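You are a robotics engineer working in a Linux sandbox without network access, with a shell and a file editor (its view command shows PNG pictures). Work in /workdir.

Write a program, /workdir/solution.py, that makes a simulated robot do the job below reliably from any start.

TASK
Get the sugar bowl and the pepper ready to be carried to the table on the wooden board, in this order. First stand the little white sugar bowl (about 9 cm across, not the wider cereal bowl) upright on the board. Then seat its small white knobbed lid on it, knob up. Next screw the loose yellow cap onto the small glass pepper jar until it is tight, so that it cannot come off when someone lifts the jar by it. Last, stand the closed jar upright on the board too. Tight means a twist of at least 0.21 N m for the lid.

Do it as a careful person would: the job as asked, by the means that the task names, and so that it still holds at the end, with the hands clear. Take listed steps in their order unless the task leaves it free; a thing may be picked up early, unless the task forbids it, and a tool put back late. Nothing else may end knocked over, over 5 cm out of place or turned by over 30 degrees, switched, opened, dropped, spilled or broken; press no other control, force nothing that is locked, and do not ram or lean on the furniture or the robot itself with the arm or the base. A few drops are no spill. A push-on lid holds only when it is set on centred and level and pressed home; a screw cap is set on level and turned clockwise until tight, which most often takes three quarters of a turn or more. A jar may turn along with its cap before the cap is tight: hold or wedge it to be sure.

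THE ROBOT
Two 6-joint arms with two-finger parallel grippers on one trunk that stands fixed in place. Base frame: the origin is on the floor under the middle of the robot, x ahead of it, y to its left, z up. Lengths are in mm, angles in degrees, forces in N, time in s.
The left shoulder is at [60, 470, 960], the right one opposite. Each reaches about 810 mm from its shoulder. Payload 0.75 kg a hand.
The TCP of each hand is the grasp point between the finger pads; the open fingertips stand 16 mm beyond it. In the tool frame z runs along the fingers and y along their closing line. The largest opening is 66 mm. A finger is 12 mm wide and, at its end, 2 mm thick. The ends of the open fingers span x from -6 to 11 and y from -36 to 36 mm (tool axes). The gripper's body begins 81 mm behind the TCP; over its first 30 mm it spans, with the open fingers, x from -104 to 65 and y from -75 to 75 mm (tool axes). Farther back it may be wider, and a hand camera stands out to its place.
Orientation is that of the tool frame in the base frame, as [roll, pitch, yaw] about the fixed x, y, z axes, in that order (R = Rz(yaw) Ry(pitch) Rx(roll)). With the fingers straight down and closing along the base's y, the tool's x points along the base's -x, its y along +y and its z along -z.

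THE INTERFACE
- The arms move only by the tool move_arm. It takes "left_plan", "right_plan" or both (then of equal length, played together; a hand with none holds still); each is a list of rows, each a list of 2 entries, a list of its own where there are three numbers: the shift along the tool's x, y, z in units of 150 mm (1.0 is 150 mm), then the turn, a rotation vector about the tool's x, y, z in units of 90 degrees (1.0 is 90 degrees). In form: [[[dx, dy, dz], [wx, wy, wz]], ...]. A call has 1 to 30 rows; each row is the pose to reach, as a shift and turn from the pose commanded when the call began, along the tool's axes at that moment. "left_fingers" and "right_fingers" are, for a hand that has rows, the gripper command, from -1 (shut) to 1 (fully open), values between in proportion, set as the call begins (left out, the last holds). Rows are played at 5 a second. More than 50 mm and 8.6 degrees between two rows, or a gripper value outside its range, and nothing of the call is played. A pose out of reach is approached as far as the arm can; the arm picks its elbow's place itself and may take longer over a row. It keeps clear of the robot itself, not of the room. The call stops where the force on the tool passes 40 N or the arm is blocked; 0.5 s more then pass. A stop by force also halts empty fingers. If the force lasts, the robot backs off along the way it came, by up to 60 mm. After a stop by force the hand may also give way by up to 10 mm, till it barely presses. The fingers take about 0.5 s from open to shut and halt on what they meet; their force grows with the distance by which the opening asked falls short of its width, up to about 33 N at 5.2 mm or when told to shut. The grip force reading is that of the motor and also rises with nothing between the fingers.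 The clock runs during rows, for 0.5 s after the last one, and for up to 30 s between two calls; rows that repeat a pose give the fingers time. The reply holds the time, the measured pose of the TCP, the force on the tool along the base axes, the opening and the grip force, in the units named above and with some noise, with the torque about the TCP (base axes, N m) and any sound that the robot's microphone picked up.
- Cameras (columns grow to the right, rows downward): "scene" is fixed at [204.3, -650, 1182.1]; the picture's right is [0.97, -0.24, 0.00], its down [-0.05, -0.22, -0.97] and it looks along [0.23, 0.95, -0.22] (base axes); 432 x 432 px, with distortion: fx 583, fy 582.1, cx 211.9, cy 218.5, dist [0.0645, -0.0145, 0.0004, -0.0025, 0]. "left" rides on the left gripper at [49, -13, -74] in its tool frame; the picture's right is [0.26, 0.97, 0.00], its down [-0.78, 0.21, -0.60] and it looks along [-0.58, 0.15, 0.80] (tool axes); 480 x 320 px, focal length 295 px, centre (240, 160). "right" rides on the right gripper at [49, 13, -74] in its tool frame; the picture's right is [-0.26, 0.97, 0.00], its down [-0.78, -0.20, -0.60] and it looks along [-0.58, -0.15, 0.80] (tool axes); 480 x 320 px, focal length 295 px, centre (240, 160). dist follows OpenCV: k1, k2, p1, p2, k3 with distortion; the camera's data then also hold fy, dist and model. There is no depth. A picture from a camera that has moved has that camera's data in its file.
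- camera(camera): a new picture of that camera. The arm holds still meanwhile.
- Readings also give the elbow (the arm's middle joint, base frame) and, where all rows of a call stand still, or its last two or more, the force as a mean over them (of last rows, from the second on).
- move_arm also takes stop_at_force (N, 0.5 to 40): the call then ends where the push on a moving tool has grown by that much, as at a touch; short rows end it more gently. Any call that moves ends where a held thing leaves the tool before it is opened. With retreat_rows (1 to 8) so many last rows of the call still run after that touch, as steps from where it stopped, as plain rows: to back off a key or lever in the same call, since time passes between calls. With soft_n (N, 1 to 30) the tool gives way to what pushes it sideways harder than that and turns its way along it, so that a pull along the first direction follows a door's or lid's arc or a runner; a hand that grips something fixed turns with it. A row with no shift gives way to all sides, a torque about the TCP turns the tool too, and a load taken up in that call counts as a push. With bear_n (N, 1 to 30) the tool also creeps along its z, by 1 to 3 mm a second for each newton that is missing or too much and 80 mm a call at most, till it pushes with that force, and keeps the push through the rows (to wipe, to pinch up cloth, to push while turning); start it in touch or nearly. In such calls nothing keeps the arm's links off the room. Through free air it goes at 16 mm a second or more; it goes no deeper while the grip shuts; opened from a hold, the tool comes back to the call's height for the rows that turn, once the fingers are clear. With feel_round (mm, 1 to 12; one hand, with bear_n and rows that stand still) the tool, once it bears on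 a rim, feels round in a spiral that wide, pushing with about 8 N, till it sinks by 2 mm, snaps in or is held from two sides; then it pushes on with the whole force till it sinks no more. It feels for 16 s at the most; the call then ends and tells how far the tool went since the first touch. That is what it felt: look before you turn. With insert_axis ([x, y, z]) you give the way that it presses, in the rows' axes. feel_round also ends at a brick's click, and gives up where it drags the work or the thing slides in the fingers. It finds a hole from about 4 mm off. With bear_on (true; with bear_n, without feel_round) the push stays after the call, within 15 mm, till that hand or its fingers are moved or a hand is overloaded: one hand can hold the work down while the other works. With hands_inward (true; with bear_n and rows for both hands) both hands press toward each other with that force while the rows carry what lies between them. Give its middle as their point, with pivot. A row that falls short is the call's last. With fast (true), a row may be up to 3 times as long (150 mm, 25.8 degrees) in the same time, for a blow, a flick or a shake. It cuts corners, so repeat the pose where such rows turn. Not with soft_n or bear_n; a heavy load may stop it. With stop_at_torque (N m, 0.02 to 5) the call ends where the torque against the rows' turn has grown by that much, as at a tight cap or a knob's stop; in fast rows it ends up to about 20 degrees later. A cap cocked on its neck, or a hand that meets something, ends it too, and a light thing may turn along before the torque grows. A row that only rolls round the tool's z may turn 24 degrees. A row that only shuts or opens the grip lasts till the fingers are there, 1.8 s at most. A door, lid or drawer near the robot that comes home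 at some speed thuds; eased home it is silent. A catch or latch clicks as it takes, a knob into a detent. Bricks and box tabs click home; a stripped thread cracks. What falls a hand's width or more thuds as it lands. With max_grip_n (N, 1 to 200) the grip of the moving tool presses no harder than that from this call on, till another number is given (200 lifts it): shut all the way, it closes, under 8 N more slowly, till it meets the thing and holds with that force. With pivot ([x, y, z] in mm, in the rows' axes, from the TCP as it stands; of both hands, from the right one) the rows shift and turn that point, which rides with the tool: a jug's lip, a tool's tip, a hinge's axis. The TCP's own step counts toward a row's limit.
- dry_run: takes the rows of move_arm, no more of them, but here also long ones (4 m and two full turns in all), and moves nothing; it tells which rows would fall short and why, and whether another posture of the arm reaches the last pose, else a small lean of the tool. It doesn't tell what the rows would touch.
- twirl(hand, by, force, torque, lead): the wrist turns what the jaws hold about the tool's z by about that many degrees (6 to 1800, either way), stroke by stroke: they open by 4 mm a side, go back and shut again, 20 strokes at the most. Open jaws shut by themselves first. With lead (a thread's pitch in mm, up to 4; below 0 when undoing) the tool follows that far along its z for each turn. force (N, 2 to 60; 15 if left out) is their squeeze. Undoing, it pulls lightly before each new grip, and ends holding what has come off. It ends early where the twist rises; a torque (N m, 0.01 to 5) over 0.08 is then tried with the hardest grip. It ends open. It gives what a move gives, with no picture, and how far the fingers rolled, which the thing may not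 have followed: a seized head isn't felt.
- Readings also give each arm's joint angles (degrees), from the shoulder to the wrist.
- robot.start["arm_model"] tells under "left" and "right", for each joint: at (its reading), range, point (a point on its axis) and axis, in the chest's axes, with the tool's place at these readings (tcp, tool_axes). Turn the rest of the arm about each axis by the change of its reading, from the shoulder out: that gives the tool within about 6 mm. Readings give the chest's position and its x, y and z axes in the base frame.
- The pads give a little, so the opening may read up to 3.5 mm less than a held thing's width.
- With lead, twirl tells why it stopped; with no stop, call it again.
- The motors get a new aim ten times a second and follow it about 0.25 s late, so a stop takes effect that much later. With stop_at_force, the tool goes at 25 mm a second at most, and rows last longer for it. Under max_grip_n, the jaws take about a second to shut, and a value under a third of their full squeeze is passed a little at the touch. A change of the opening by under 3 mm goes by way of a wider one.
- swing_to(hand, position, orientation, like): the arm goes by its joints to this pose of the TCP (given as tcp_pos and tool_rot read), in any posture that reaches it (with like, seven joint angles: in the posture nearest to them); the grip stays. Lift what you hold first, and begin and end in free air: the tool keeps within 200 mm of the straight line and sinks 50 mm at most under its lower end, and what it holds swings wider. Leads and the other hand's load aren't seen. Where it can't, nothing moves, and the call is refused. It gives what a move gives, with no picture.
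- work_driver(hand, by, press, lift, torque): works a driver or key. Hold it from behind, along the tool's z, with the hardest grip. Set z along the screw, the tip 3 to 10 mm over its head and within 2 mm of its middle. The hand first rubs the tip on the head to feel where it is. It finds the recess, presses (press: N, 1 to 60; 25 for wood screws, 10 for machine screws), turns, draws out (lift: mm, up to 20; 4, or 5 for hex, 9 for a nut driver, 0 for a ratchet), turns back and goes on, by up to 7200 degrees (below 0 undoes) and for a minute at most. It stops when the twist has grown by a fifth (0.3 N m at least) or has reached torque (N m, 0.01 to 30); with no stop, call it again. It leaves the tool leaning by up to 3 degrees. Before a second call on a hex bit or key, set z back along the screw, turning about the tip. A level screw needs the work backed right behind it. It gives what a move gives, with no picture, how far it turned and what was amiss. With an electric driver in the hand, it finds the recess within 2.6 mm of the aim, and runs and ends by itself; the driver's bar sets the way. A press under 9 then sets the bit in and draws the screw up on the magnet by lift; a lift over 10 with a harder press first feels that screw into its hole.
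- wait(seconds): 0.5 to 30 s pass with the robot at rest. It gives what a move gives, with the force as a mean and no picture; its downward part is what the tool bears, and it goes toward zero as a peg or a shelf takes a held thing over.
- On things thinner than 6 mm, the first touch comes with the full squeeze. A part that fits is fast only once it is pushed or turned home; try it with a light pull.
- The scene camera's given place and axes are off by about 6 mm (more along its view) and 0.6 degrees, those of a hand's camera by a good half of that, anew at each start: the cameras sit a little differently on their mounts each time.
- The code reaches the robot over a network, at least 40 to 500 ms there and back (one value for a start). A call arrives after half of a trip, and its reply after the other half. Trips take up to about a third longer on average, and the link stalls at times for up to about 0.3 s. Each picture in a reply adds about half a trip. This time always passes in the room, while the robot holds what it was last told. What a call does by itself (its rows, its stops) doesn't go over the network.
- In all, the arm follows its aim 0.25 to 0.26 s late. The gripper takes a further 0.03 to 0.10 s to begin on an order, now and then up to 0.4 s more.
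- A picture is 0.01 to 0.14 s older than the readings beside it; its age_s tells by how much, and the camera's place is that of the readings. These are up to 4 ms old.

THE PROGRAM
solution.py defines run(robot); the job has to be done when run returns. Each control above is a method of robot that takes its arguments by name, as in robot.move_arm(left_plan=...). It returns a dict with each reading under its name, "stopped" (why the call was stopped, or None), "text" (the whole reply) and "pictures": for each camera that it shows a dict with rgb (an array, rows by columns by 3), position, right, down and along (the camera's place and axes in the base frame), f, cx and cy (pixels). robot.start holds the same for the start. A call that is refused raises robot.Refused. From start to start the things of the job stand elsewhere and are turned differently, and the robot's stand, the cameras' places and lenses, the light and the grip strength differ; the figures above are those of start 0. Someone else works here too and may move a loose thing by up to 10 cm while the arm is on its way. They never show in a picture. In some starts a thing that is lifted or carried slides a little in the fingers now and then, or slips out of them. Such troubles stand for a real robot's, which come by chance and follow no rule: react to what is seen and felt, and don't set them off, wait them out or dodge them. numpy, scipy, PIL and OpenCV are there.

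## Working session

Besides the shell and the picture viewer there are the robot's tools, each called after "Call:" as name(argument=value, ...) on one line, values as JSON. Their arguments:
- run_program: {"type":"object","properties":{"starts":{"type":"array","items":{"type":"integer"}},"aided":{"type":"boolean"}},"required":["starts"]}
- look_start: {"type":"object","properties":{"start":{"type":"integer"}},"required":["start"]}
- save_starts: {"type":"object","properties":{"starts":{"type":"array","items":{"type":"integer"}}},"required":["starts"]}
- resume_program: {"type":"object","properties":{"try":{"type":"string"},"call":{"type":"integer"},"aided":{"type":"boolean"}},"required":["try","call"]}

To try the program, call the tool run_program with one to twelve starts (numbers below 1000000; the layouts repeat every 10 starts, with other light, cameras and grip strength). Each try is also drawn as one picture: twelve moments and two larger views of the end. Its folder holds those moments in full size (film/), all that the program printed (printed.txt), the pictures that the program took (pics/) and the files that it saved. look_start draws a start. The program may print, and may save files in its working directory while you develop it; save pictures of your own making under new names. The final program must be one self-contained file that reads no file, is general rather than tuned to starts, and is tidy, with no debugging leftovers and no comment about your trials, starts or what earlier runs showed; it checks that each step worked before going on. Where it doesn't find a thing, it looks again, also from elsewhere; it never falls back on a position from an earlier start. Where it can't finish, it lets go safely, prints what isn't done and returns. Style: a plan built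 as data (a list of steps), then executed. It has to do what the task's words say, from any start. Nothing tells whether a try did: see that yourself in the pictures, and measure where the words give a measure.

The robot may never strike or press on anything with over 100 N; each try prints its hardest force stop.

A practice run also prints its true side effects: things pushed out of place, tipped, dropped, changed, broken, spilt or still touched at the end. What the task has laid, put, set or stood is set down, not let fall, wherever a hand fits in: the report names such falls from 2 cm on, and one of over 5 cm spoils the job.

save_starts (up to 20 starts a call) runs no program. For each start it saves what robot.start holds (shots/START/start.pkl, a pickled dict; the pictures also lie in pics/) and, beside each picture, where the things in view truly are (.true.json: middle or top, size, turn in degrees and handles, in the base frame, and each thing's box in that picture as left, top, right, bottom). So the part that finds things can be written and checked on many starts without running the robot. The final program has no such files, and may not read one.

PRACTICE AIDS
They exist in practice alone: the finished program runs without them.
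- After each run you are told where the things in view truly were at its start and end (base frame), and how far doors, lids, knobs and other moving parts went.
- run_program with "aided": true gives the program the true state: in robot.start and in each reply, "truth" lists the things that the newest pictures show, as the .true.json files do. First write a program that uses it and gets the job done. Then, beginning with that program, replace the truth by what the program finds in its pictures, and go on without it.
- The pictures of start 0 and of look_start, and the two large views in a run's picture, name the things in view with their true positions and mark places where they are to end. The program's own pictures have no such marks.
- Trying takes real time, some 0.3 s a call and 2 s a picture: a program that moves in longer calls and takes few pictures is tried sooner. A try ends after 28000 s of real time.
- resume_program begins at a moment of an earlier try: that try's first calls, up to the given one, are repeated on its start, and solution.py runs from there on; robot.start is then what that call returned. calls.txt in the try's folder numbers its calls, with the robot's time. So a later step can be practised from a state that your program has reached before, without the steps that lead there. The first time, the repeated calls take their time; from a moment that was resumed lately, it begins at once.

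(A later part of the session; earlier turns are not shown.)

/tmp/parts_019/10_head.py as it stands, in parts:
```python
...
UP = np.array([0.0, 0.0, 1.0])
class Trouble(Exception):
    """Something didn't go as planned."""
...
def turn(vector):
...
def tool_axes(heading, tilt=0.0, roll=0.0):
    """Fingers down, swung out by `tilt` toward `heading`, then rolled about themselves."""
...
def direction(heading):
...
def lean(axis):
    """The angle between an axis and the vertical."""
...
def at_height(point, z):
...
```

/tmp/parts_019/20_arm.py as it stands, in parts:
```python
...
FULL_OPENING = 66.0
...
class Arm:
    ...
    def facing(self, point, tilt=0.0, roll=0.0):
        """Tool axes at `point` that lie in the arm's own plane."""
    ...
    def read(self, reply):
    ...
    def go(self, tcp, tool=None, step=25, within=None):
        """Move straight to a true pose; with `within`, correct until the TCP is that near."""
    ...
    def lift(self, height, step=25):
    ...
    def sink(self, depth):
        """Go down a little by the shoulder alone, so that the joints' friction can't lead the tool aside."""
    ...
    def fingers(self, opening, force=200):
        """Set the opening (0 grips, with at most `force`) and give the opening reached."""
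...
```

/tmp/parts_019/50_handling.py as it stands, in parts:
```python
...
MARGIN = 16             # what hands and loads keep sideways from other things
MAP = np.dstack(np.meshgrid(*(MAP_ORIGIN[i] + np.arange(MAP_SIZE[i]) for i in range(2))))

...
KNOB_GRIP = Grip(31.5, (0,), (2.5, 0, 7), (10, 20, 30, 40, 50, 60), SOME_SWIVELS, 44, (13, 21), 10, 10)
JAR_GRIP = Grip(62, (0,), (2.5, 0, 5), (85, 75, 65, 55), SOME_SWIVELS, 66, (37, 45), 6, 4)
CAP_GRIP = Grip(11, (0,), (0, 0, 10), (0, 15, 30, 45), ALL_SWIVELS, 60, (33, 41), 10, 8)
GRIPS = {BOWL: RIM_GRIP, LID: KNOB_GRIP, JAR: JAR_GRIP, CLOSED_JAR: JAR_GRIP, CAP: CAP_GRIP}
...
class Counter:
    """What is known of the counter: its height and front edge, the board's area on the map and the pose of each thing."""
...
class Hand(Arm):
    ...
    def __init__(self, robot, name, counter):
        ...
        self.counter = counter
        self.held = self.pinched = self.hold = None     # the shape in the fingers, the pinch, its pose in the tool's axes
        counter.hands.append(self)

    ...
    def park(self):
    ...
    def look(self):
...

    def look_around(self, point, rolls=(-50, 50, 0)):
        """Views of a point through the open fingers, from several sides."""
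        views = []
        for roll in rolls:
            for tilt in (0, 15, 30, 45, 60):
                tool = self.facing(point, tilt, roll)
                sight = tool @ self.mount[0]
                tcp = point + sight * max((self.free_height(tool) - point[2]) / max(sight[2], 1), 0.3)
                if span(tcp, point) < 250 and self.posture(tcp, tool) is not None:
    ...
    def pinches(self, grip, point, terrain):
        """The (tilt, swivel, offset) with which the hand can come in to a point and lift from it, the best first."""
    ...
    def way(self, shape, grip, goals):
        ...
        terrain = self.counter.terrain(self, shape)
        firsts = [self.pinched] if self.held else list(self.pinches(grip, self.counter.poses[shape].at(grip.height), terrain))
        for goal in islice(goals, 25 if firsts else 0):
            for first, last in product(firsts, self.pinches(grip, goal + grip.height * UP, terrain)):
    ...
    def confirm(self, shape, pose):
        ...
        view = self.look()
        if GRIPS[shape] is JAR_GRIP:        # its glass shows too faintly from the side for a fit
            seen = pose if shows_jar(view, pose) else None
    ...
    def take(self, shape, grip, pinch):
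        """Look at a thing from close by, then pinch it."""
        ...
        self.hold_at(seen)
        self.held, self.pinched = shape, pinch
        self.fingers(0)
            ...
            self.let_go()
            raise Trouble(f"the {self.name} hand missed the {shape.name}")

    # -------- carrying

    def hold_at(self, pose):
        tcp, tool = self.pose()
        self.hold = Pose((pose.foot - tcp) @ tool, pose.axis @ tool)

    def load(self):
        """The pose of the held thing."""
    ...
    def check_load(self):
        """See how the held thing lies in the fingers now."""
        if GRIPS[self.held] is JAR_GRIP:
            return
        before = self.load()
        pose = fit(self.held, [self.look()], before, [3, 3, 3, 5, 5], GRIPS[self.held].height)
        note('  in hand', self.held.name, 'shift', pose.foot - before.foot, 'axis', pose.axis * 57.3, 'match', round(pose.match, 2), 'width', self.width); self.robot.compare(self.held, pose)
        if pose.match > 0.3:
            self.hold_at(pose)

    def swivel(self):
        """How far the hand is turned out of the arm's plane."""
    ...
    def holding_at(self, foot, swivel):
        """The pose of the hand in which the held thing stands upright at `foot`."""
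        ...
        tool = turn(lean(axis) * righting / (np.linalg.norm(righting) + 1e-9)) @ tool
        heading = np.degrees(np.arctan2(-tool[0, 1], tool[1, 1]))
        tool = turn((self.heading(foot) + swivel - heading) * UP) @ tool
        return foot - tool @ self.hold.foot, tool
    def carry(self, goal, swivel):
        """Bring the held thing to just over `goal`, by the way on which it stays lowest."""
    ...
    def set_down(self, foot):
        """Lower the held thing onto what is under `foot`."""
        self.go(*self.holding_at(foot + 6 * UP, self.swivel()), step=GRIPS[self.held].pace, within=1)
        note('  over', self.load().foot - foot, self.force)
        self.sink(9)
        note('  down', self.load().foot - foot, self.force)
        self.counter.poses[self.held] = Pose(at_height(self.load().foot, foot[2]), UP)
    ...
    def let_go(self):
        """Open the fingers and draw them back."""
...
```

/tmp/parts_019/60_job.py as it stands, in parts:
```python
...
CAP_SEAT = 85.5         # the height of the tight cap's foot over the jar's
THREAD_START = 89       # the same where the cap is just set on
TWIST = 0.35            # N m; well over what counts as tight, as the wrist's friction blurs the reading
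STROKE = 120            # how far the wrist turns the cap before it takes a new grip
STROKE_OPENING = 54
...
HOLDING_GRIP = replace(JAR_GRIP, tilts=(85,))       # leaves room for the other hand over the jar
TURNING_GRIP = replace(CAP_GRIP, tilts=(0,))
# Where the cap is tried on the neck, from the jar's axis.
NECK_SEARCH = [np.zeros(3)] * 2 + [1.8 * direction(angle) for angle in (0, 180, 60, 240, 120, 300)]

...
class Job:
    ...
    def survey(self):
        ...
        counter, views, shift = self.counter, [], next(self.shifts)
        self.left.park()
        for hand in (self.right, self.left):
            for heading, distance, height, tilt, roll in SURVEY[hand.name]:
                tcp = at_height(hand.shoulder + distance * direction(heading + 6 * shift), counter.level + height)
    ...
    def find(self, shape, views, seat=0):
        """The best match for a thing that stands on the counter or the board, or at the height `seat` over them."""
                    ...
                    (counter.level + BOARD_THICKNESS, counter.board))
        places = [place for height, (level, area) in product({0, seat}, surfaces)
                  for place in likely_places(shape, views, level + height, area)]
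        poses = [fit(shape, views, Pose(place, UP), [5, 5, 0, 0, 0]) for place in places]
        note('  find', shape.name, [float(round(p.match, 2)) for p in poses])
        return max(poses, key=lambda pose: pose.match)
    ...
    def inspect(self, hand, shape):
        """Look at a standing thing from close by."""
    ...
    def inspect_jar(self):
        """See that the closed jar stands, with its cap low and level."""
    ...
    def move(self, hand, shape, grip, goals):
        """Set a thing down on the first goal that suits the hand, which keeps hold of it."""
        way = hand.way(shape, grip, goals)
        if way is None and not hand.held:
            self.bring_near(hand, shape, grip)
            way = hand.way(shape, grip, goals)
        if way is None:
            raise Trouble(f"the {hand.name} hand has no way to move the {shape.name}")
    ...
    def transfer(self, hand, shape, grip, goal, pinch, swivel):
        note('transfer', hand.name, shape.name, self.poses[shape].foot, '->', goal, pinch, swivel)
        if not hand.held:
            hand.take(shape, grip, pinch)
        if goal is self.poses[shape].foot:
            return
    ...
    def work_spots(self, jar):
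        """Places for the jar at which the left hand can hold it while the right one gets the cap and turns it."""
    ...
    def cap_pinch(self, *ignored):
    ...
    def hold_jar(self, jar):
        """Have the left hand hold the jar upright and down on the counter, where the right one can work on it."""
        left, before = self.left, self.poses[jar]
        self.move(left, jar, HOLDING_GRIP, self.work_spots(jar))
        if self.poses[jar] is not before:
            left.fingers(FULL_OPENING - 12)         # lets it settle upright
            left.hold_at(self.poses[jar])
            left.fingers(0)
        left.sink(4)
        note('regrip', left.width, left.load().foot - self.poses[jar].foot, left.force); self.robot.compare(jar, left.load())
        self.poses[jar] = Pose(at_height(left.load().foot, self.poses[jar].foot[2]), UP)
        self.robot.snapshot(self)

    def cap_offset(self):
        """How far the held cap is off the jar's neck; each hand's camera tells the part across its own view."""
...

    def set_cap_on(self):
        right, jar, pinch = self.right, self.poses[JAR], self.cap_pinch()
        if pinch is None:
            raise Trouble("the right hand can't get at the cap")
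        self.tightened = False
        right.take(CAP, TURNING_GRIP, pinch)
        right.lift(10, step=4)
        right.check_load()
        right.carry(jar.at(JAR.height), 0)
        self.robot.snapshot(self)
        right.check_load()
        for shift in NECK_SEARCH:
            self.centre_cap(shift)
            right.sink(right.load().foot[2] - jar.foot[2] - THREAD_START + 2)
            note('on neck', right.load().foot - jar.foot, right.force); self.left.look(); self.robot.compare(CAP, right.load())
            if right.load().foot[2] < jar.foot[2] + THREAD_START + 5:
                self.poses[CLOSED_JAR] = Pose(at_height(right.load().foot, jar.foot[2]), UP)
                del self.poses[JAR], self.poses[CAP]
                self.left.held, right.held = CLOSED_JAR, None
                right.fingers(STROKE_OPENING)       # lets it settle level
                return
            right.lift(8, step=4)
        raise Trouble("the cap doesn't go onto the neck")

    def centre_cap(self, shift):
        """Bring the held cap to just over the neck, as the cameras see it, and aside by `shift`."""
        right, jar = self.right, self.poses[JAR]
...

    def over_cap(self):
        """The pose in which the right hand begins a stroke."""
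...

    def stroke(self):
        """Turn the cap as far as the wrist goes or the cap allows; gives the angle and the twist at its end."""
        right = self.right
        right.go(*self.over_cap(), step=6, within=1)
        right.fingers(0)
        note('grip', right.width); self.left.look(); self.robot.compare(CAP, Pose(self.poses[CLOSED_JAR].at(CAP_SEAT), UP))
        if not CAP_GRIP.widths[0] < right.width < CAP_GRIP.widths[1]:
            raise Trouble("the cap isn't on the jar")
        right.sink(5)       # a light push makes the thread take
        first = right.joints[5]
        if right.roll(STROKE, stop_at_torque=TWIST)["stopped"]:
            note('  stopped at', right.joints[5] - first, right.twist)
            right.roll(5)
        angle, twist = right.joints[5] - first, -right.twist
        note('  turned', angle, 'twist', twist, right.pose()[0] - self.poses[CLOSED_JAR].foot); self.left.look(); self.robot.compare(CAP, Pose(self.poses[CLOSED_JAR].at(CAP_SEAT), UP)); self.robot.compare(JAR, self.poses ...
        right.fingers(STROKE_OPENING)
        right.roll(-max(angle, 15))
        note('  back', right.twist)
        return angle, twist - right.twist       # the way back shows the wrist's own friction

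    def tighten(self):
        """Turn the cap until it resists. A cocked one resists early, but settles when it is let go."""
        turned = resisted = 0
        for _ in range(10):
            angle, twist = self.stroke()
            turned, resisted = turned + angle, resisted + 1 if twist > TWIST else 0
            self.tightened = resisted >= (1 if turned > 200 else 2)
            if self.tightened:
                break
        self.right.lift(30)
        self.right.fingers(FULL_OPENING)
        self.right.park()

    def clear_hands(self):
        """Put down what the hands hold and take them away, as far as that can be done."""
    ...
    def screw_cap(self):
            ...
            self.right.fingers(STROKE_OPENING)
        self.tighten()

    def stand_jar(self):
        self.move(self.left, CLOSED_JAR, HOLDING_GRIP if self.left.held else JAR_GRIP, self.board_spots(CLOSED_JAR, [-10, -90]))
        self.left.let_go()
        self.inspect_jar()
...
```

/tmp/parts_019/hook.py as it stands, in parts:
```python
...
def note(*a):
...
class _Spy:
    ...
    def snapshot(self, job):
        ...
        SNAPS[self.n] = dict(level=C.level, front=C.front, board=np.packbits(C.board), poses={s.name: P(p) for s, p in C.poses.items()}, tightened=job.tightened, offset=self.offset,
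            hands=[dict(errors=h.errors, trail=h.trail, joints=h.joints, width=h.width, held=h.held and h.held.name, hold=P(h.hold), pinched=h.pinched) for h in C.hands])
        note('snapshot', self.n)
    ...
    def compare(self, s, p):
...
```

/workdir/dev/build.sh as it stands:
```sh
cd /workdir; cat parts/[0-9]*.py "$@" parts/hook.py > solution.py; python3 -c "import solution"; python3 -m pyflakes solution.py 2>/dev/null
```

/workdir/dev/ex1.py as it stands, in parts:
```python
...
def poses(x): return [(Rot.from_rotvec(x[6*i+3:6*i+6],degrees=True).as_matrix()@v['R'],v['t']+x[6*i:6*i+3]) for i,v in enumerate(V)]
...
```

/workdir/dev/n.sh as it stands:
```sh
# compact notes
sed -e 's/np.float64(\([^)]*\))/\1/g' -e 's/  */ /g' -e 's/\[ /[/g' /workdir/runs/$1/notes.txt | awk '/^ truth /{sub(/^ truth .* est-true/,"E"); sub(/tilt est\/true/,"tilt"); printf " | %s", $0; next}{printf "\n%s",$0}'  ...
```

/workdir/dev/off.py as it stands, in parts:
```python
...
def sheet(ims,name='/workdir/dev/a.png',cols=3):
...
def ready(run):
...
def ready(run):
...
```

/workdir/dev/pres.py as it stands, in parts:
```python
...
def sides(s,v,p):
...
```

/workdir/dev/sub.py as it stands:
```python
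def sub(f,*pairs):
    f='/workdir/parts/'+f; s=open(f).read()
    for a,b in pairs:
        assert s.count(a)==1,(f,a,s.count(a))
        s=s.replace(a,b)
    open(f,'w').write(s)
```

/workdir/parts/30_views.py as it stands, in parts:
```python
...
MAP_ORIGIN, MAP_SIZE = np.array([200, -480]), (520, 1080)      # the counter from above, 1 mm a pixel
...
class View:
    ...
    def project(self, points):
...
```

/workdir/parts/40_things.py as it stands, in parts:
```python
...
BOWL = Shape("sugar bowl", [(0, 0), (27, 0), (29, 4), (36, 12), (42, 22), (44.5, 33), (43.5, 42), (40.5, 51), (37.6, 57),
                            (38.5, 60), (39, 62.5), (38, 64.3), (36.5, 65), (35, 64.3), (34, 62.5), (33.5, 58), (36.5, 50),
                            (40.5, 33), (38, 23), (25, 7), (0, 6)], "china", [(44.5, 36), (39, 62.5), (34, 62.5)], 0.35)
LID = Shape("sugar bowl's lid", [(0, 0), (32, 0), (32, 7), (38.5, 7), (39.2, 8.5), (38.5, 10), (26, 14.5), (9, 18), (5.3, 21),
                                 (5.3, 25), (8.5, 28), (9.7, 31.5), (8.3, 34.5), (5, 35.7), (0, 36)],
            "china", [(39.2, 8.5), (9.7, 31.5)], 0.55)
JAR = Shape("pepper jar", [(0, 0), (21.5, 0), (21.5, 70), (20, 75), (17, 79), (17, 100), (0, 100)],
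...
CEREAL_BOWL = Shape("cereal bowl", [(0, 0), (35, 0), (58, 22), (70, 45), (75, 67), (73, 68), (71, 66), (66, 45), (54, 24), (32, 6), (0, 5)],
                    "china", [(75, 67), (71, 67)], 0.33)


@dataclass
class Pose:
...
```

```bash
cd /workdir && python3 - <<'E'
import sys,re; sys.path.insert(0,'dev')
from sub import sub
sub('40_things.py',('''"china", [(75, 67), (71, 67)], 0.33)
''','''"china", [(75, 67), (71, 67)], 0.33)
JARS = (JAR, CLOSED_JAR)
'''))
sub('50_handling.py',
('(37, 45), 6, 4)','(36, 45), 14, 5)'),
('''        self.held = self.pinched = self.hold = None     # the shape in the fingers, the pinch, its pose in the tool's axes
''','''        self.held = self.hold = None        # the shape in the fingers, and its pose in the tool's axes
        self.first_view = None              # of a jar in the fingers, with its pose then
'''),
('''    def look_around(self, point, rolls=(-50, 50, 0)):
        """Views of a point through the open fingers, from several sides."""
        views = []
        for roll in rolls:
            for tilt in (0, 15, 30, 45, 60):
                tool = self.facing(point, tilt, roll)
                sight = tool @ self.mount[0]
''','''    def look_around(self, point):
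        """Views of a point through the open fingers, from three sides; beside a busy hand, the fingers stay over it."""
        views, crowded = [], any(hand.held for hand in self.counter.hands)
        for roll in (-55, 55, 0):
            for tilt in (0, 15, 30, 45, 60):
                tool = self.facing(point, tilt, roll)
                sight = UP * 100 if crowded else tool @ self.mount[0]
'''),
('''        firsts = [self.pinched] if self.held else list(self.pinches(grip, self.counter.poses[shape].at(grip.height), terrain))
''','''        firsts = list(self.pinches(grip, self.counter.poses[shape].at(grip.height), terrain))
'''),
('if GRIPS[shape] is JAR_GRIP:        # its','if shape in JARS:       # its'),
('self.held, self.pinched = shape, pinch','self.held = shape'),
('''            raise Trouble(f"the {self.name} hand missed the {shape.name}")
''','''            raise Trouble(f"the {self.name} hand missed the {shape.name}")
        if shape in JARS:
            self.first_view = self.look(), self.load()
'''),
('''    def hold_at(self, pose):
        tcp, tool = self.pose()
''','''    def hold_at(self, pose, joints=None):
        tcp, tool = self.pose(joints)
'''),
('''        if GRIPS[self.held] is JAR_GRIP:
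            return
        before = self.load()
        pose = fit(self.held, [self.look()], before, [3, 3, 3, 5, 5], GRIPS[self.held].height)
        note('  in hand', self.held.name, 'shift', pose.foot - before.foot, 'axis', pose.axis * 57.3, 'match', round(pose.match, 2), 'width', self.width); self.robot.compare(self.held, pose)
        if pose.match > 0.3:
            self.hold_at(pose)
''','''        if self.held in JARS:
            view, before = self.first_view
            pose = track(self.held, before, view, self.look())
        else:
            view, before = self.look(), self.load()
            pose = fit(self.held, [view], before, [3, 3, 3, 5, 5], GRIPS[self.held].height)
        if pose.match > 0.3:
            self.hold_at(pose, view.joints)
        note('  in hand', self.held.name, 'shift', pose.foot - before.foot, 'axis', pose.axis * 57.3, 'match', round(pose.match, 2), 'width', self.width); self.robot.compare(self.held, self.load())
'''),
('''        heading = np.degrees(np.arctan2(-tool[0, 1], tool[1, 1]))
        tool = turn(''','''        tool = tool @ turn([0, max(lean(-tool[:, 2]) - MOST_TILT, 0), 0])
        heading = np.degrees(np.arctan2(-tool[0, 1], tool[1, 1]))
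        tool = turn('''),
('MAP = np.dstack','MOST_TILT = 87          # a hand that is tilted more would land on its camera\nMAP = np.dstack'),
('''        self.go(*self.holding_at(foot + 6 * UP, self.swivel()), step=GRIPS[self.held].pace, within=1)
        note('  over', self.load().foot - foot, self.force)
        self.sink(9)
''','''        swivel = self.swivel()
        self.go(*self.holding_at(foot + 6 * UP, swivel), step=GRIPS[self.held].pace, within=1)
        note('  over', self.load().foot - foot, self.force)
        self.go(*self.holding_at(foot - 3 * UP, swivel), step=3)
'''))
s=open('parts/60_job.py').read()
a=s.index('    def cap_offset'); b=s.index('    def over_cap')
s=s[:a]+'''    def set_cap_on(self):
        right, jar, pinch = self.right, self.poses[JAR], self.cap_pinch()
        if pinch is None:
            raise Trouble("the right hand can't get at the cap")
        self.tightened = False
        right.take(CAP, TURNING_GRIP, pinch)
        right.lift(10, step=4)
        right.check_load()
        right.carry(jar.at(JAR.height), STROKE / 2)
        self.robot.snapshot(self)
        for shift in NECK_SEARCH:
            right.check_load()
            right.go(*right.holding_at(jar.at(JAR.height + 4) + shift, STROKE / 2), step=6, within=0.7)
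            note('over neck', shift, right.load().foot - jar.foot); self.left.look(); self.robot.compare(CAP, right.load()); self.robot.compare(JAR, jar)
            right.sink(right.load().foot[2] - jar.foot[2] - THREAD_START + 2)
            note('on neck', right.load().foot - jar.foot, right.force); self.left.look(); self.robot.compare(CAP, right.load())
            if right.load().foot[2] < jar.foot[2] + THREAD_START + 5:
                self.poses[CLOSED_JAR] = self.poses.pop(JAR)
                del self.poses[CAP]
                self.left.held, right.held = CLOSED_JAR, None
                right.fingers(STROKE_OPENING)       # lets it settle level
                return
            right.lift(10, step=4)
        raise Trouble("the cap doesn't go onto the neck")

'''+s[b:]
a=s.index('    def stroke'); b=s.index('    def clear_hands')
s=s[:a]+'''    def stroke(self):
        """Turn the cap as far as the wrist goes or the cap allows; gives the angle and whether the cap resisted."""
        right = self.right
        right.go(*self.over_cap(), step=6, within=1)
        if not CAP_GRIP.widths[0] < right.fingers(0) < CAP_GRIP.widths[1]:
            raise Trouble("the cap isn't on the jar")
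        note('grip', right.width); self.left.look(); self.robot.compare(CAP, Pose(self.poses[CLOSED_JAR].at(CAP_SEAT), UP))
        right.sink(5)       # a light push makes the thread take
        first = right.joints[5]
        stopped = right.roll(STROKE, stop_at_torque=TWIST)["stopped"]
        if stopped and "torque" not in stopped:
            raise Trouble(f"the right hand was {stopped}")
        angle = right.joints[5] - first
        note('  turned', angle, 'twist', -right.twist, 'stop' * bool(stopped), self.left.width); self.left.look(); self.robot.compare(CAP, Pose(self.poses[CLOSED_JAR].at(CAP_SEAT), UP)); self.robot.compare(JAR, self.poses[CLOSED_JAR])
        right.fingers(STROKE_OPENING)
        right.roll(-angle)
        note('  back', right.twist)
        return angle, bool(stopped)

    def tighten(self):
        """Turn the cap until it resists. A cocked one resists early, but settles when it is let go."""
        turned = in_a_row = 0
        for _ in range(10):
            angle, resisted = self.stroke()
            turned, in_a_row = turned + angle, in_a_row + 1 if resisted else 0
            self.tightened = in_a_row >= (1 if turned > 200 else 2)
            if self.tightened:
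                break
        self.right.lift(30)
        self.right.fingers(FULL_OPENING)
        self.right.park()

'''+s[b:]
open('parts/60_job.py','w').write(s)
sub('60_job.py',
('TWIST = 0.35 ','TWIST = 0.28 '),
('[np.zeros(3)] * 2 + [1.8 * direction(angle) for angle in (0, 180, 60, 240, 120, 300)]','[np.zeros(3)] + [radius * direction(angle) for radius in (1.8, 3.4) for angle in (0, 180, 60, 240, 120, 300)]'),
('''        if way is None and not hand.held:''','''        if way is None:'''),
('''        if not hand.held:
            hand.take(shape, grip, pinch)
''','''        hand.take(shape, grip, pinch)
'''),
('''        left, before = self.left, self.poses[jar]
        self.move(left, jar, HOLDING_GRIP, self.work_spots(jar))
        if self.poses[jar] is not before:
            left.fingers(FULL_OPENING - 12)         # lets it settle upright
            left.hold_at(self.poses[jar])
            left.fingers(0)
        left.sink(4)
        note('regrip', left.width, left.load().foot - self.poses[jar].foot, left.force); self.robot.compare(jar, left.load())
        self.poses[jar] = Pose(at_height(left.load().foot, self.poses[jar].foot[2]), UP)
''','''        left, before = self.left, self.poses[jar]
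        self.move(left, jar, HOLDING_GRIP, self.work_spots(jar))
        if self.poses[jar] is not before:
            left.fingers(FULL_OPENING)      # lets it settle upright
            left.go(*left.pinch(HOLDING_GRIP, self.poses[jar].at(HOLDING_GRIP.height), *HOLDING_GRIP.tilts, left.swivel(), 0), step=4, within=1.5)
            left.hold_at(self.poses[jar])
            left.fingers(0)
        left.go(*left.holding_at(self.poses[jar].foot - 5 * UP, left.swivel()), step=3)
        note('regrip', left.width, left.load().foot - self.poses[jar].foot, left.force); self.robot.compare(jar, left.load())
        self.inspect(self.right, jar)
'''),
('''        self.tighten()

''','''        self.tighten()
        self.left.let_go()      # the twist may have rolled the jar out of the grip
        self.inspect_jar()

'''),
('HOLDING_GRIP if self.left.held else JAR_GRIP','JAR_GRIP'))
sub('hook.py',(', pinched=h.pinched',''))
E
python3 - <<'E'
import sys; sys.path.insert(0,'/workdir/dev')
from off import *
t=tool_axes(0,100); print(lean(-t[:,2]), lean(-(t@turn([0,13,0]))[:,2]))
E
cat > /tmp/probe1.py <<'E'
def probe(job):
    right, left, R = job.right, job.left, job.robot
    job.inspect(right, JAR); jar = job.poses[JAR]
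    right.take(CAP, TURNING_GRIP, job.cap_pinch()); right.lift(10, step=4); right.check_load()
    right.carry(jar.at(JAR.height), STROKE / 2)
    for r, a in [(0, 0), (2.5, 0), (2.5, 90), (2.5, 180), (2.5, 270), (4, 45), (4, 135), (4, 225), (4, 315), (6, 0), (6, 90)]:
        right.check_load()
        shift = r * direction(a)
        right.go(*right.holding_at(jar.at(JAR.height + 4) + shift, STROKE / 2), step=6, within=0.7)
        right.sink(right.load().foot[2] - jar.foot[2] - THREAD_START + 2)
        note('TRY', r, a, right.load().foot - jar.foot, right.force); left.look(); R.compare(CAP, right.load()); R.compare(JAR, jar)
        right.fingers(STROKE_OPENING)
        note('released'); right.look(); left.look(); R.compare(CAP, Pose(jar.at(THREAD_START), UP))
        right.go(*right.pinch(TURNING_GRIP, jar.at(THREAD_START + 11), 0, STROKE / 2, 0), step=6, within=1)
        right.hold_at(Pose(jar.at(THREAD_START), UP)); right.fingers(0)
        note('regripped', right.width); left.look(); R.compare(CAP, Pose(jar.at(THREAD_START), UP))
        right.sink(5); right.fingers(STROKE_OPENING)
        note('released2'); left.look(); R.compare(CAP, Pose(jar.at(THREAD_START), UP))
        z = R.truth['lid']['centre'][2] + R.offset[2] - 9
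        if z < 900: return
        c = np.array(R.truth['lid']['centre']) - R.truth['spice jar']['centre']
        p = Pose(at_height(jar.foot + c, z), UP)
        right.go(*right.pinch(TURNING_GRIP, p.at(11), 0, STROKE / 2, 0), step=6, within=1)
        right.hold_at(p); right.fingers(0); right.lift(20, step=4)
E
grep snapshot runs/019_start31/notes.txt | tr '\n' ' '; grep -A2 regrip runs/019_start31/notes.txt
```

```text
100.00000000000001 87.00000000000001
snapshot 33 snapshot 67 snapshot 100 snapshot 129 snapshot 146 snapshot 223 regrip 40.4 [-0.2  0.2 -0. ] [-4.7 12.6  6.6]
      truth pepper jar est-true [-0.3  0.5 -0. ] tilt est/true 0.1 0 true [404.0, -149.0, 900.0] yaw -50.0
snapshot 129
```

```bash
cd /workdir && python3 dev/resume.py 019_start31 129 /tmp/probe1.py && python3 -c "import solution"
```

```text
(no output)
```

Call:
resume_program(try="019_start31", call=129, aided=true)

```text
start 31: the program ran to its end; ended at 432 s after 144 calls; force stops 0; side effects: spice jar is still touched; picture: runs/020_start31/film.png
truly, at the start (base frame, mm): sugar bowl middle [500.0, -50.0, 882.0], turned 90.0 degrees; chopping board top [435.0, 200.0, 872.0], turned 90.0 degrees; sugar bowl lid middle [348.0, -55.0, 868.0], turned -118.0 degrees; spice jar middle [435.0, -162.0, 900.0], turned -63.0 degrees; lid middle [430.0, -240.0, 859.0], turned 90.0 degrees; wooden board middle [435.0, 200.0, 861.0], turned 90.0 degrees; spoon middle [600.0, -180.0, 859.0], turned 94.0 degrees; cereal bowl middle [640.0, 40.0, 884.0], turned -90.0 degrees; kitchen scale tare button middle [624.0, 205.0, 869.0], slid to -0.0 (shut 0.0, open 2.0); top bench drawer middle [511.0, 79.0, 706.0], slid to 0.0 (shut 0.0, open 400.0); rice cooker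 heat dial middle [713.0, -180.0, 902.0], turned to 210.0 degrees (shut 210.0, open 0.0)
truly, at the end (base frame, mm): sugar bowl middle [465.0, 270.0, 904.0], turned 116.0 degrees; chopping board top [435.0, 200.0, 872.0], turned 90.0 degrees; sugar bowl lid middle [467.0, 270.0, 948.0], turned -83.0 degrees; spice jar middle [404.0, -149.0, 900.0], turned -49.0 degrees; lid middle [373.0, -254.0, 859.0], turned 92.0 degrees; spoon middle [600.0, -180.0, 859.0], turned 94.0 degrees; cereal bowl middle [640.0, 40.0, 884.0], turned -90.0 degrees; rice cooker heat dial middle [713.0, -180.0, 902.0], turned to 210.0 degrees (shut 210.0, open 0.0); top bench drawer middle [511.0, 79.0, 706.0], slid to 0.0 (shut 0.0, open 400.0); wooden board middle [435.0, 200.0, 861.0], turned 90.0 degrees; mug middle [650.0, -400.0, 897.0], turned 150.0 degrees; kitchen scale tare button middle [624.0, 205.0, 869.0], slid to -0.0 (shut 0.0, open 2.0); rice cooker middle [843.0, -180.0, 945.0], turned -90.0 degrees; rice cooker lid middle [843.0, -180.0, 1065.0], turned -90.0 degrees
truly, parts that move: kitchen scale tare button slides from 0 (shut) to 2 (open) mm: -0 at the start, -0 to -0 on the way, -0 at the end; top bench drawer slides from 0 (shut) to 400 (open) mm: 0 at the start, 0 to 0 on the way, 0 at the end; rice cooker heat dial turns from 210 (shut) to 0 (open) degrees: 210 at the start, 210 to 210 on the way, 210 at the end; middle bench drawer slides from 0 (shut) to 400 (open) mm: 0 at the start, 0 to 0 on the way, 0 at the end
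```

```bash
cd /workdir; cat runs/020_start31/printed.txt | tail -5; sh dev/n.sh 020_start31 220
```

```text
refit pepper jar 3 shift [-0.4 -1.4 0. ] axis [0. 0. 57.3] match 0.32 | E [-0.8 0.2 0. ] tilt 0.0 0 true [404.0, -150.0, 900.0] yaw -50.0
 confirm 0.94
take yellow cap [0, -15, 0] shift [-0.2 -0.7 -0.1] match 0.94 | E [-1.1 -0.8 -0.1] tilt 0.0 0 true [430.0, -240.0, 859.0] yaw 90.0
 confirm 0.91
take yellow cap [0, -15, 0] shift [-0.1 -1. -0.3] match 0.91 | E [-1. -1. -0.3] tilt 0.0 0 true [430.0, -240.0, 859.0] yaw 90.0
 at grasp [-0.5 0.7 -0.6]
 width 37.6 moved by grip [-0.5 0.6 -0.7]
 in hand yellow cap shift [0.1 -0.1 0. ] axis [0.4 -0.6 57.3] match 0.5 width 37.6 | E [-0.7 -1.6 -0.7] tilt 0.7 1 true [428.0, -241.0, 868.0] yaw 90.0
 carry cost [158, 137, 130, 123, 117, 110, 117, 123, 130, 137, 143] 21
 in hand yellow cap shift [-0.5 -0.4 1.3] axis [2.7 -1.3 57.2] match 0.42 width 37.6 | E [0.5 -0.7 0.6] tilt 3.0 0 true [403.0, -150.0, 971.0] yaw 176.0
TRY 0 0 [-0.9 -0.2 89.1] [-1.5 -1.6 4.1] | E [0.6 0.1 0.1] tilt 1.6 1 true [402.0, -150.0, 948.0] yaw 176.0 | E [0.2 0.2 0. ] tilt 0.0 1 true [403.0, -150.0, 900.0] yaw -50.0
released | E [0.2 0.2 0. ] tilt 0.0 1 true [403.0, -150.0, 948.0] yaw 176.0
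regripped 37.2 | E [-0.8 -0.8 0. ] tilt 0.0 0 true [404.0, -149.0, 948.0] yaw 177.0
released2 | E [-0.8 -0.8 0. ] tilt 0.0 0 true [404.0, -149.0, 948.0] yaw 177.0
 in hand yellow cap shift [0.4 0.2 0.1] axis [2.9 -1.1 57.2] match 0.42 width 37.2 | E [-0.1 -0.7 1.2] tilt 3.1 0 true [404.0, -149.0, 967.0] yaw 177.0
TRY 2.5 0 [4.3 0.6 101.1] [-11.6 -10.8 10.2] | E [0.6 -0.3 0.1] tilt 0.3 3 true [407.0, -149.0, 960.0] yaw 177.0 | E [-0.8 -0.8 0. ] tilt 0.0 0 true [404.0, -149.0, 900.0] yaw -49.0
released | E [-9.8 -2.8 -4. ] tilt 0.0 39 true [413.0, -147.0, 952.0] yaw 174.0
regripped 41.6 | E [-2.8 0.2 -3. ] tilt 0.0 26 true [406.0, -150.0, 951.0] yaw 180.0
released2 | E [-2.8 0.2 -5. ] tilt 0.0 21 true [406.0, -150.0, 953.0] yaw -179.0
 in hand yellow cap shift [-1.7 1.3 -2.9] axis [7.1 -1.7 56.8] match 0.44 width 41.0 | E [-0.2 0.2 -3.2] tilt 7.3 20 true [407.0, -149.0, 975.0] yaw -179.0
TRY 2.5 90 [1.2 2.5 100.9] [-5.3 -5.7 11.9] | E [-0.6 0.7 -1.1] tilt 0.3 14 true [405.0, -148.0, 961.0] yaw -180.0 | E [0.2 -0.8 0. ] tilt 0.0 0 true [403.0, -149.0, 900.0] yaw -49.0
released | E [-1.8 -0.8 -4. ] tilt 0.0 15 true [405.0, -149.0, 952.0] yaw 179.0
regripped 38.9 | E [-0.8 -0.8 -3. ] tilt 0.0 11 true [404.0, -149.0, 951.0] yaw 179.0
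released2 | E [-0.8 -0.8 -2. ] tilt 0.0 11 true [404.0, -149.0, 950.0] yaw 179.0
 in hand yellow cap shift [0.8 0.5 -2.2] axis [3. -0.6 57.2] match 0.44 width 37.7 | E [-0.5 -0. 0.7] tilt 3.0 1 true [405.0, -149.0, 969.0] yaw 180.0
TRY 2.5 180 [-1.4 2.4 100.1] [-3.8 -4.5 12.1] | E [0.9 -0.4 1.1] tilt 0.5 2 true [401.0, -147.0, 958.0] yaw -180.0 | E [-0.8 -0.8 0. ] tilt 0.0 0 true [404.0, -149.0, 900.0] yaw -49.0
released | E [3.2 -3.8 -5. ] tilt 0.0 27 true [400.0, -146.0, 953.0] yaw -177.0
regripped 39.4 | E [1.2 -4.8 -4. ] tilt 0.0 24 true [402.0, -145.0, 952.0] yaw -178.0
released2 | E [0.2 -3.8 -4. ] tilt 0.0 22 true [403.0, -146.0, 952.0] yaw -178.0
 in hand yellow cap shift [0.5 3.6 -0.2] axis [-1.7 5.2 57. ] match 0.36 width 37.2 | E [-0.3 2.6 -4.8] tilt 5.4 19 true [401.0, -145.0, 977.0] yaw -179.0
TRY 2.5 270 [0.5 -2.9 96.9] [-11.4 -9.3 9.3] | E [-1.1 2.3 -5.1] tilt 0.9 9 true [405.0, -155.0, 961.0] yaw 180.0 | E [-0.8 -0.8 0. ] tilt 0.0 0 true [404.0, -149.0, 900.0] yaw -49.0
released | E [30.2 104.2 89. ] tilt 0.0 180 true [373.0, -254.0, 859.0] yaw 92.0
regripped 32.8 | E [30.2 104.2 89. ] tilt 0.0 180 true [373.0, -254.0, 859.0] yaw 92.0
released2 | E [30.2 104.2 89. ] tilt 0.0 180 true [373.0, -254.0, 859.0] yaw 92.0
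real {'move_arm': 606, 'camera': 65} total 1224.09 cpu 3.07
```

```bash
cd /workdir && cat > dev/sv.py <<'E'
import sys; sys.path.insert(0,'/workdir/dev')
import off
from off import *
off.note=lambda *a:None
def surveys(run):
    L,arms,V,z=ready(run); s=''.join(v.arm.name[0] if v.width>60 else '-' for v in V); i=0
    while (i:=s.find('r'*7+'l'*8,i))>=0:
        vs=V[i:i+15]; i+=15; C=Counter(); C.level=z
        top,C.board=extent(vs,'stone',z),extent(vs,'wood',z+22)
        C.front=MAP_ORIGIN[0]+np.percentile(top.argmax(1)[top.any(1)],30)
        yield C,vs,vs[-1].truth
E
cat > /tmp/a.py <<'E'
from sv import *
from multiprocessing import Pool
def one(run):
    out=[]
    for C,vs,T in surveys(run):
        t=np.array(T['sugar bowl lid']['centre'])
        surfaces=((C.level,(MAP[...,0]>C.front)&~C.board),(C.level+22,C.board))
        places=[p for h,(l,a) in product((0,58),surfaces) for p in likely_places(LID,vs,l+h,a)]
        s=f"{run} {'seated' if t[2]>900 else 'loose '}"
        rows=[]
        for sp in ([5,5,0,0,0],[5,5,2,0,0]):
            P=[fit(LID,vs,Pose(p,UP),sp) for p in places]
            ok=[np.linalg.norm(p.at(18)-t)<9 for p in P]
            s+=' | true %.2f false %.2f'%(max([p.match for p,o in zip(P,ok) if o] or [0]),max(p.match for p,o in zip(P,ok) if not o))
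        out.append(s)
    return out
for o in Pool(2).map(one,['019_start34','019_start42','019_start38','019_start37','015_start4','015_start9','017_start21']): print(*o,sep='\n')
E
time PYTHONPATH=dev python3 /tmp/a.py
```

```text
Traceback (most recent call last):
  File "/tmp/a.py", line 1, in <module>
    from sv import *
  File "/workdir/dev/sv.py", line 2, in <module>
    import off
  File "/workdir/dev/off.py", line 5, in <module>
    exec(compile(_src,'parts','exec'))
    ~~~~^^^^^^^^^^^^^^^^^^^^^^^^^^^^^^
  File "parts", line 11, in <module>
ModuleNotFoundError: No module named 'cv2'

real	0m0.171s
user	0m0.238s
sys	0m0.005s
```

```bash
cd /workdir && sed -i "1i import sys; sys.path.insert(0,'/workdir/dev')" /tmp/a.py && time python3 /tmp/a.py
```

```text
019_start34 loose  | true 0.87 false 0.35 | true 0.88 false 0.42
019_start34 seated | true 0.50 false 0.45 | true 0.62 false 0.45
019_start34 seated | true 0.00 false 0.40 | true 0.00 false 0.37
019_start34 seated | true 0.63 false 0.38 | true 0.82 false 0.40
019_start34 seated | true 0.50 false 0.43 | true 0.65 false 0.46
019_start42 loose  | true 0.88 false 0.43 | true 0.88 false 0.48
019_start42 seated | true 0.51 false 0.46 | true 0.63 false 0.47
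019_start42 seated | true 0.65 false 0.42 | true 0.69 false 0.43
019_start42 seated | true 0.67 false 0.40 | true 0.70 false 0.40
019_start42 seated | true 0.54 false 0.43 | true 0.66 false 0.45
019_start38 loose  | true 0.86 false 0.29 | true 0.86 false 0.37
019_start38 loose  | true 0.84 false 0.25 | true 0.85 false 0.29
019_start38 seated | true 0.83 false 0.37 | true 0.82 false 0.35
019_start37 loose  | true 0.88 false 0.35 | true 0.87 false 0.43
019_start37 loose  | true 0.86 false 0.45 | true 0.86 false 0.46
015_start4 loose  | true 0.88 false 0.36 | true 0.88 false 0.44
015_start9 loose  | true 0.86 false 0.41 | true 0.88 false 0.41
015_start9 loose  | true 0.86 false 0.38 | true 0.87 false 0.38
015_start9 loose  | true 0.86 false 0.36 | true 0.87 false 0.36
017_start21 loose  | true 0.86 false 0.43 | true 0.86 false 0.42
017_start21 loose  | true 0.85 false 0.31 | true 0.86 false 0.35
real	2m46.409s
user	5m23.402s
sys	0m4.893s
```

```bash
cd /workdir && cat > /tmp/a.py <<'E'
import sys; sys.path.insert(0,'/workdir/dev')
from sv import *
for k,(C,vs,T) in enumerate(surveys('019_start34')):
    t=np.array(T['sugar bowl lid']['centre'])
    print(k,t,'board',MAP[C.board].min(0),MAP[C.board].max(0),[ (i,tuple(v.project(t).round())) for i,v in enumerate(vs) if (np.abs(v.project(t)-[240,160])<[260,180]).all()])
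    if k==2:
        print(likely_places(LID,vs,C.level+80,C.board,4))
        sheet([v.rgb for v in vs[7:]]+[cv2.resize(np.dstack([C.board*255]*3).astype(np.uint8).transpose(1,0,2),(480,320))],cols=3)
E
python3 /tmp/a.py | sed 's/np.float64//g'
```

```text
0 [331.  40. 868.] board [306 119] [555 476] [(1, ((500.0), (67.0))), (2, ((434.0), (13.0))), (5, ((279.0), (221.0))), (6, ((439.0), (271.0))), (7, ((0.0), (135.0))), (8, ((17.0), (0.0))), (9, ((220.0), (66.0))), (10, ((195.0), (96.0))), (12, ((242.0), (77.0))), (13, ((217.0), (182.0))), (14, ((91.0), (187.0)))]
1 [462. 360. 948.] board [308 117] [555 475] [(4, ((304.0), (233.0))), (7, ((160.0), (185.0))), (8, ((191.0), (191.0))), (9, ((308.0), (335.0))), (10, ((451.0), (222.0))), (14, ((225.0), (57.0)))]
2 [462. 360. 948.] board [305 118] [555 476] [(7, ((361.0), (181.0))), (8, ((368.0), (199.0)))]
[array([554.  , 141.  , 930.12]), array([544.  , 188.  , 930.12]), array([532.  , 147.  , 930.12]), array([555.  , 153.  , 930.12])]
3 [462. 360. 948.] board [306 118] [555 476] [(4, ((450.0), (194.0))), (7, ((257.0), (204.0))), (8, ((272.0), (211.0))), (9, ((427.0), (329.0))), (14, ((286.0), (5.0)))]
4 [462. 360. 948.] board [308 117] [555 475] [(4, ((302.0), (234.0))), (7, ((159.0), (192.0))), (8, ((191.0), (192.0))), (9, ((308.0), (337.0))), (10, ((450.0), (222.0))), (14, ((229.0), (58.0)))]
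```

View /workdir/dev/a.png

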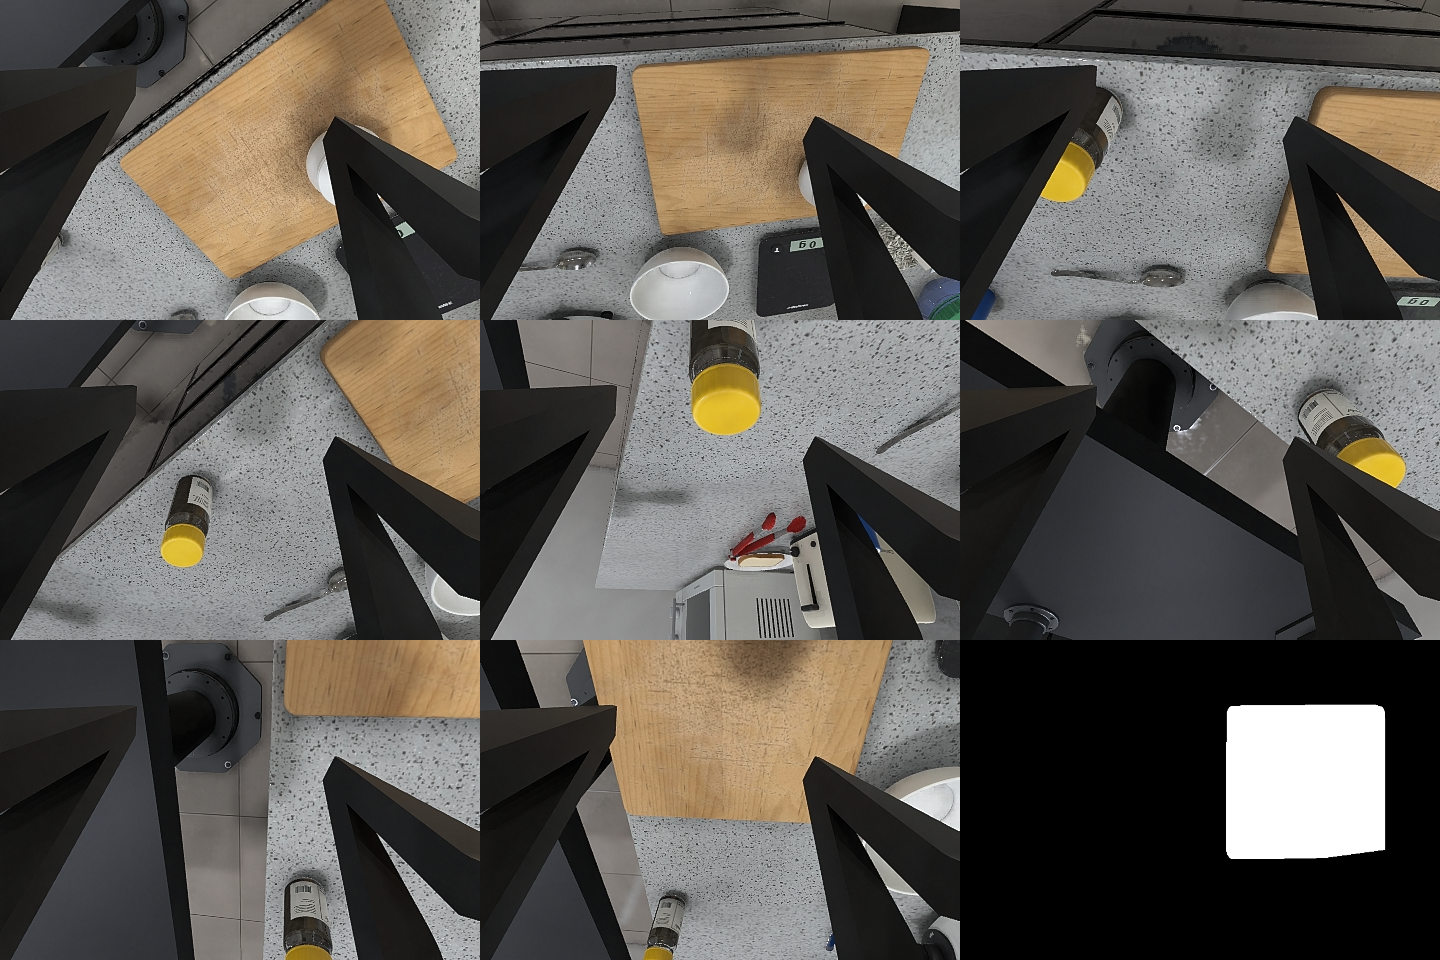

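```bash
cd /workdir && python3 - <<'E'
import sys,re; sys.path.insert(0,'dev')
from sub import sub
sub('60_job.py',
('''        self.left.park()
        for hand in (self.right, self.left):
            for heading''','''        for shape in filter(self.on_board, (BOWL, CLOSED_JAR)):
            views += self.left.look_around(self.poses[shape].at(shape.height))
        self.left.park()
        for hand in (self.right, self.left):
            for heading'''),
('''        places = [place for height, (level, area) in product({0, seat}, surfaces)
                  for place in likely_places(shape, views, level + height, area)]
        poses = [fit(shape, views, Pose(place, UP), [5, 5, 0, 0, 0]) for place in places]
''','''        poses = [fit(shape, views, Pose(place, UP), [5, 5, 2 if height else 0, 0, 0])
                 for height, (level, area) in product({0, seat}, surfaces)
                 for place in likely_places(shape, views, level + height, area)]
'''))
E
sed -i 's/r"turned (\\S+) twist (\\S+)"/X/' dev/st.py; sh dev/build.sh && python3 -c "import solution"
```

```text
(no output)
```

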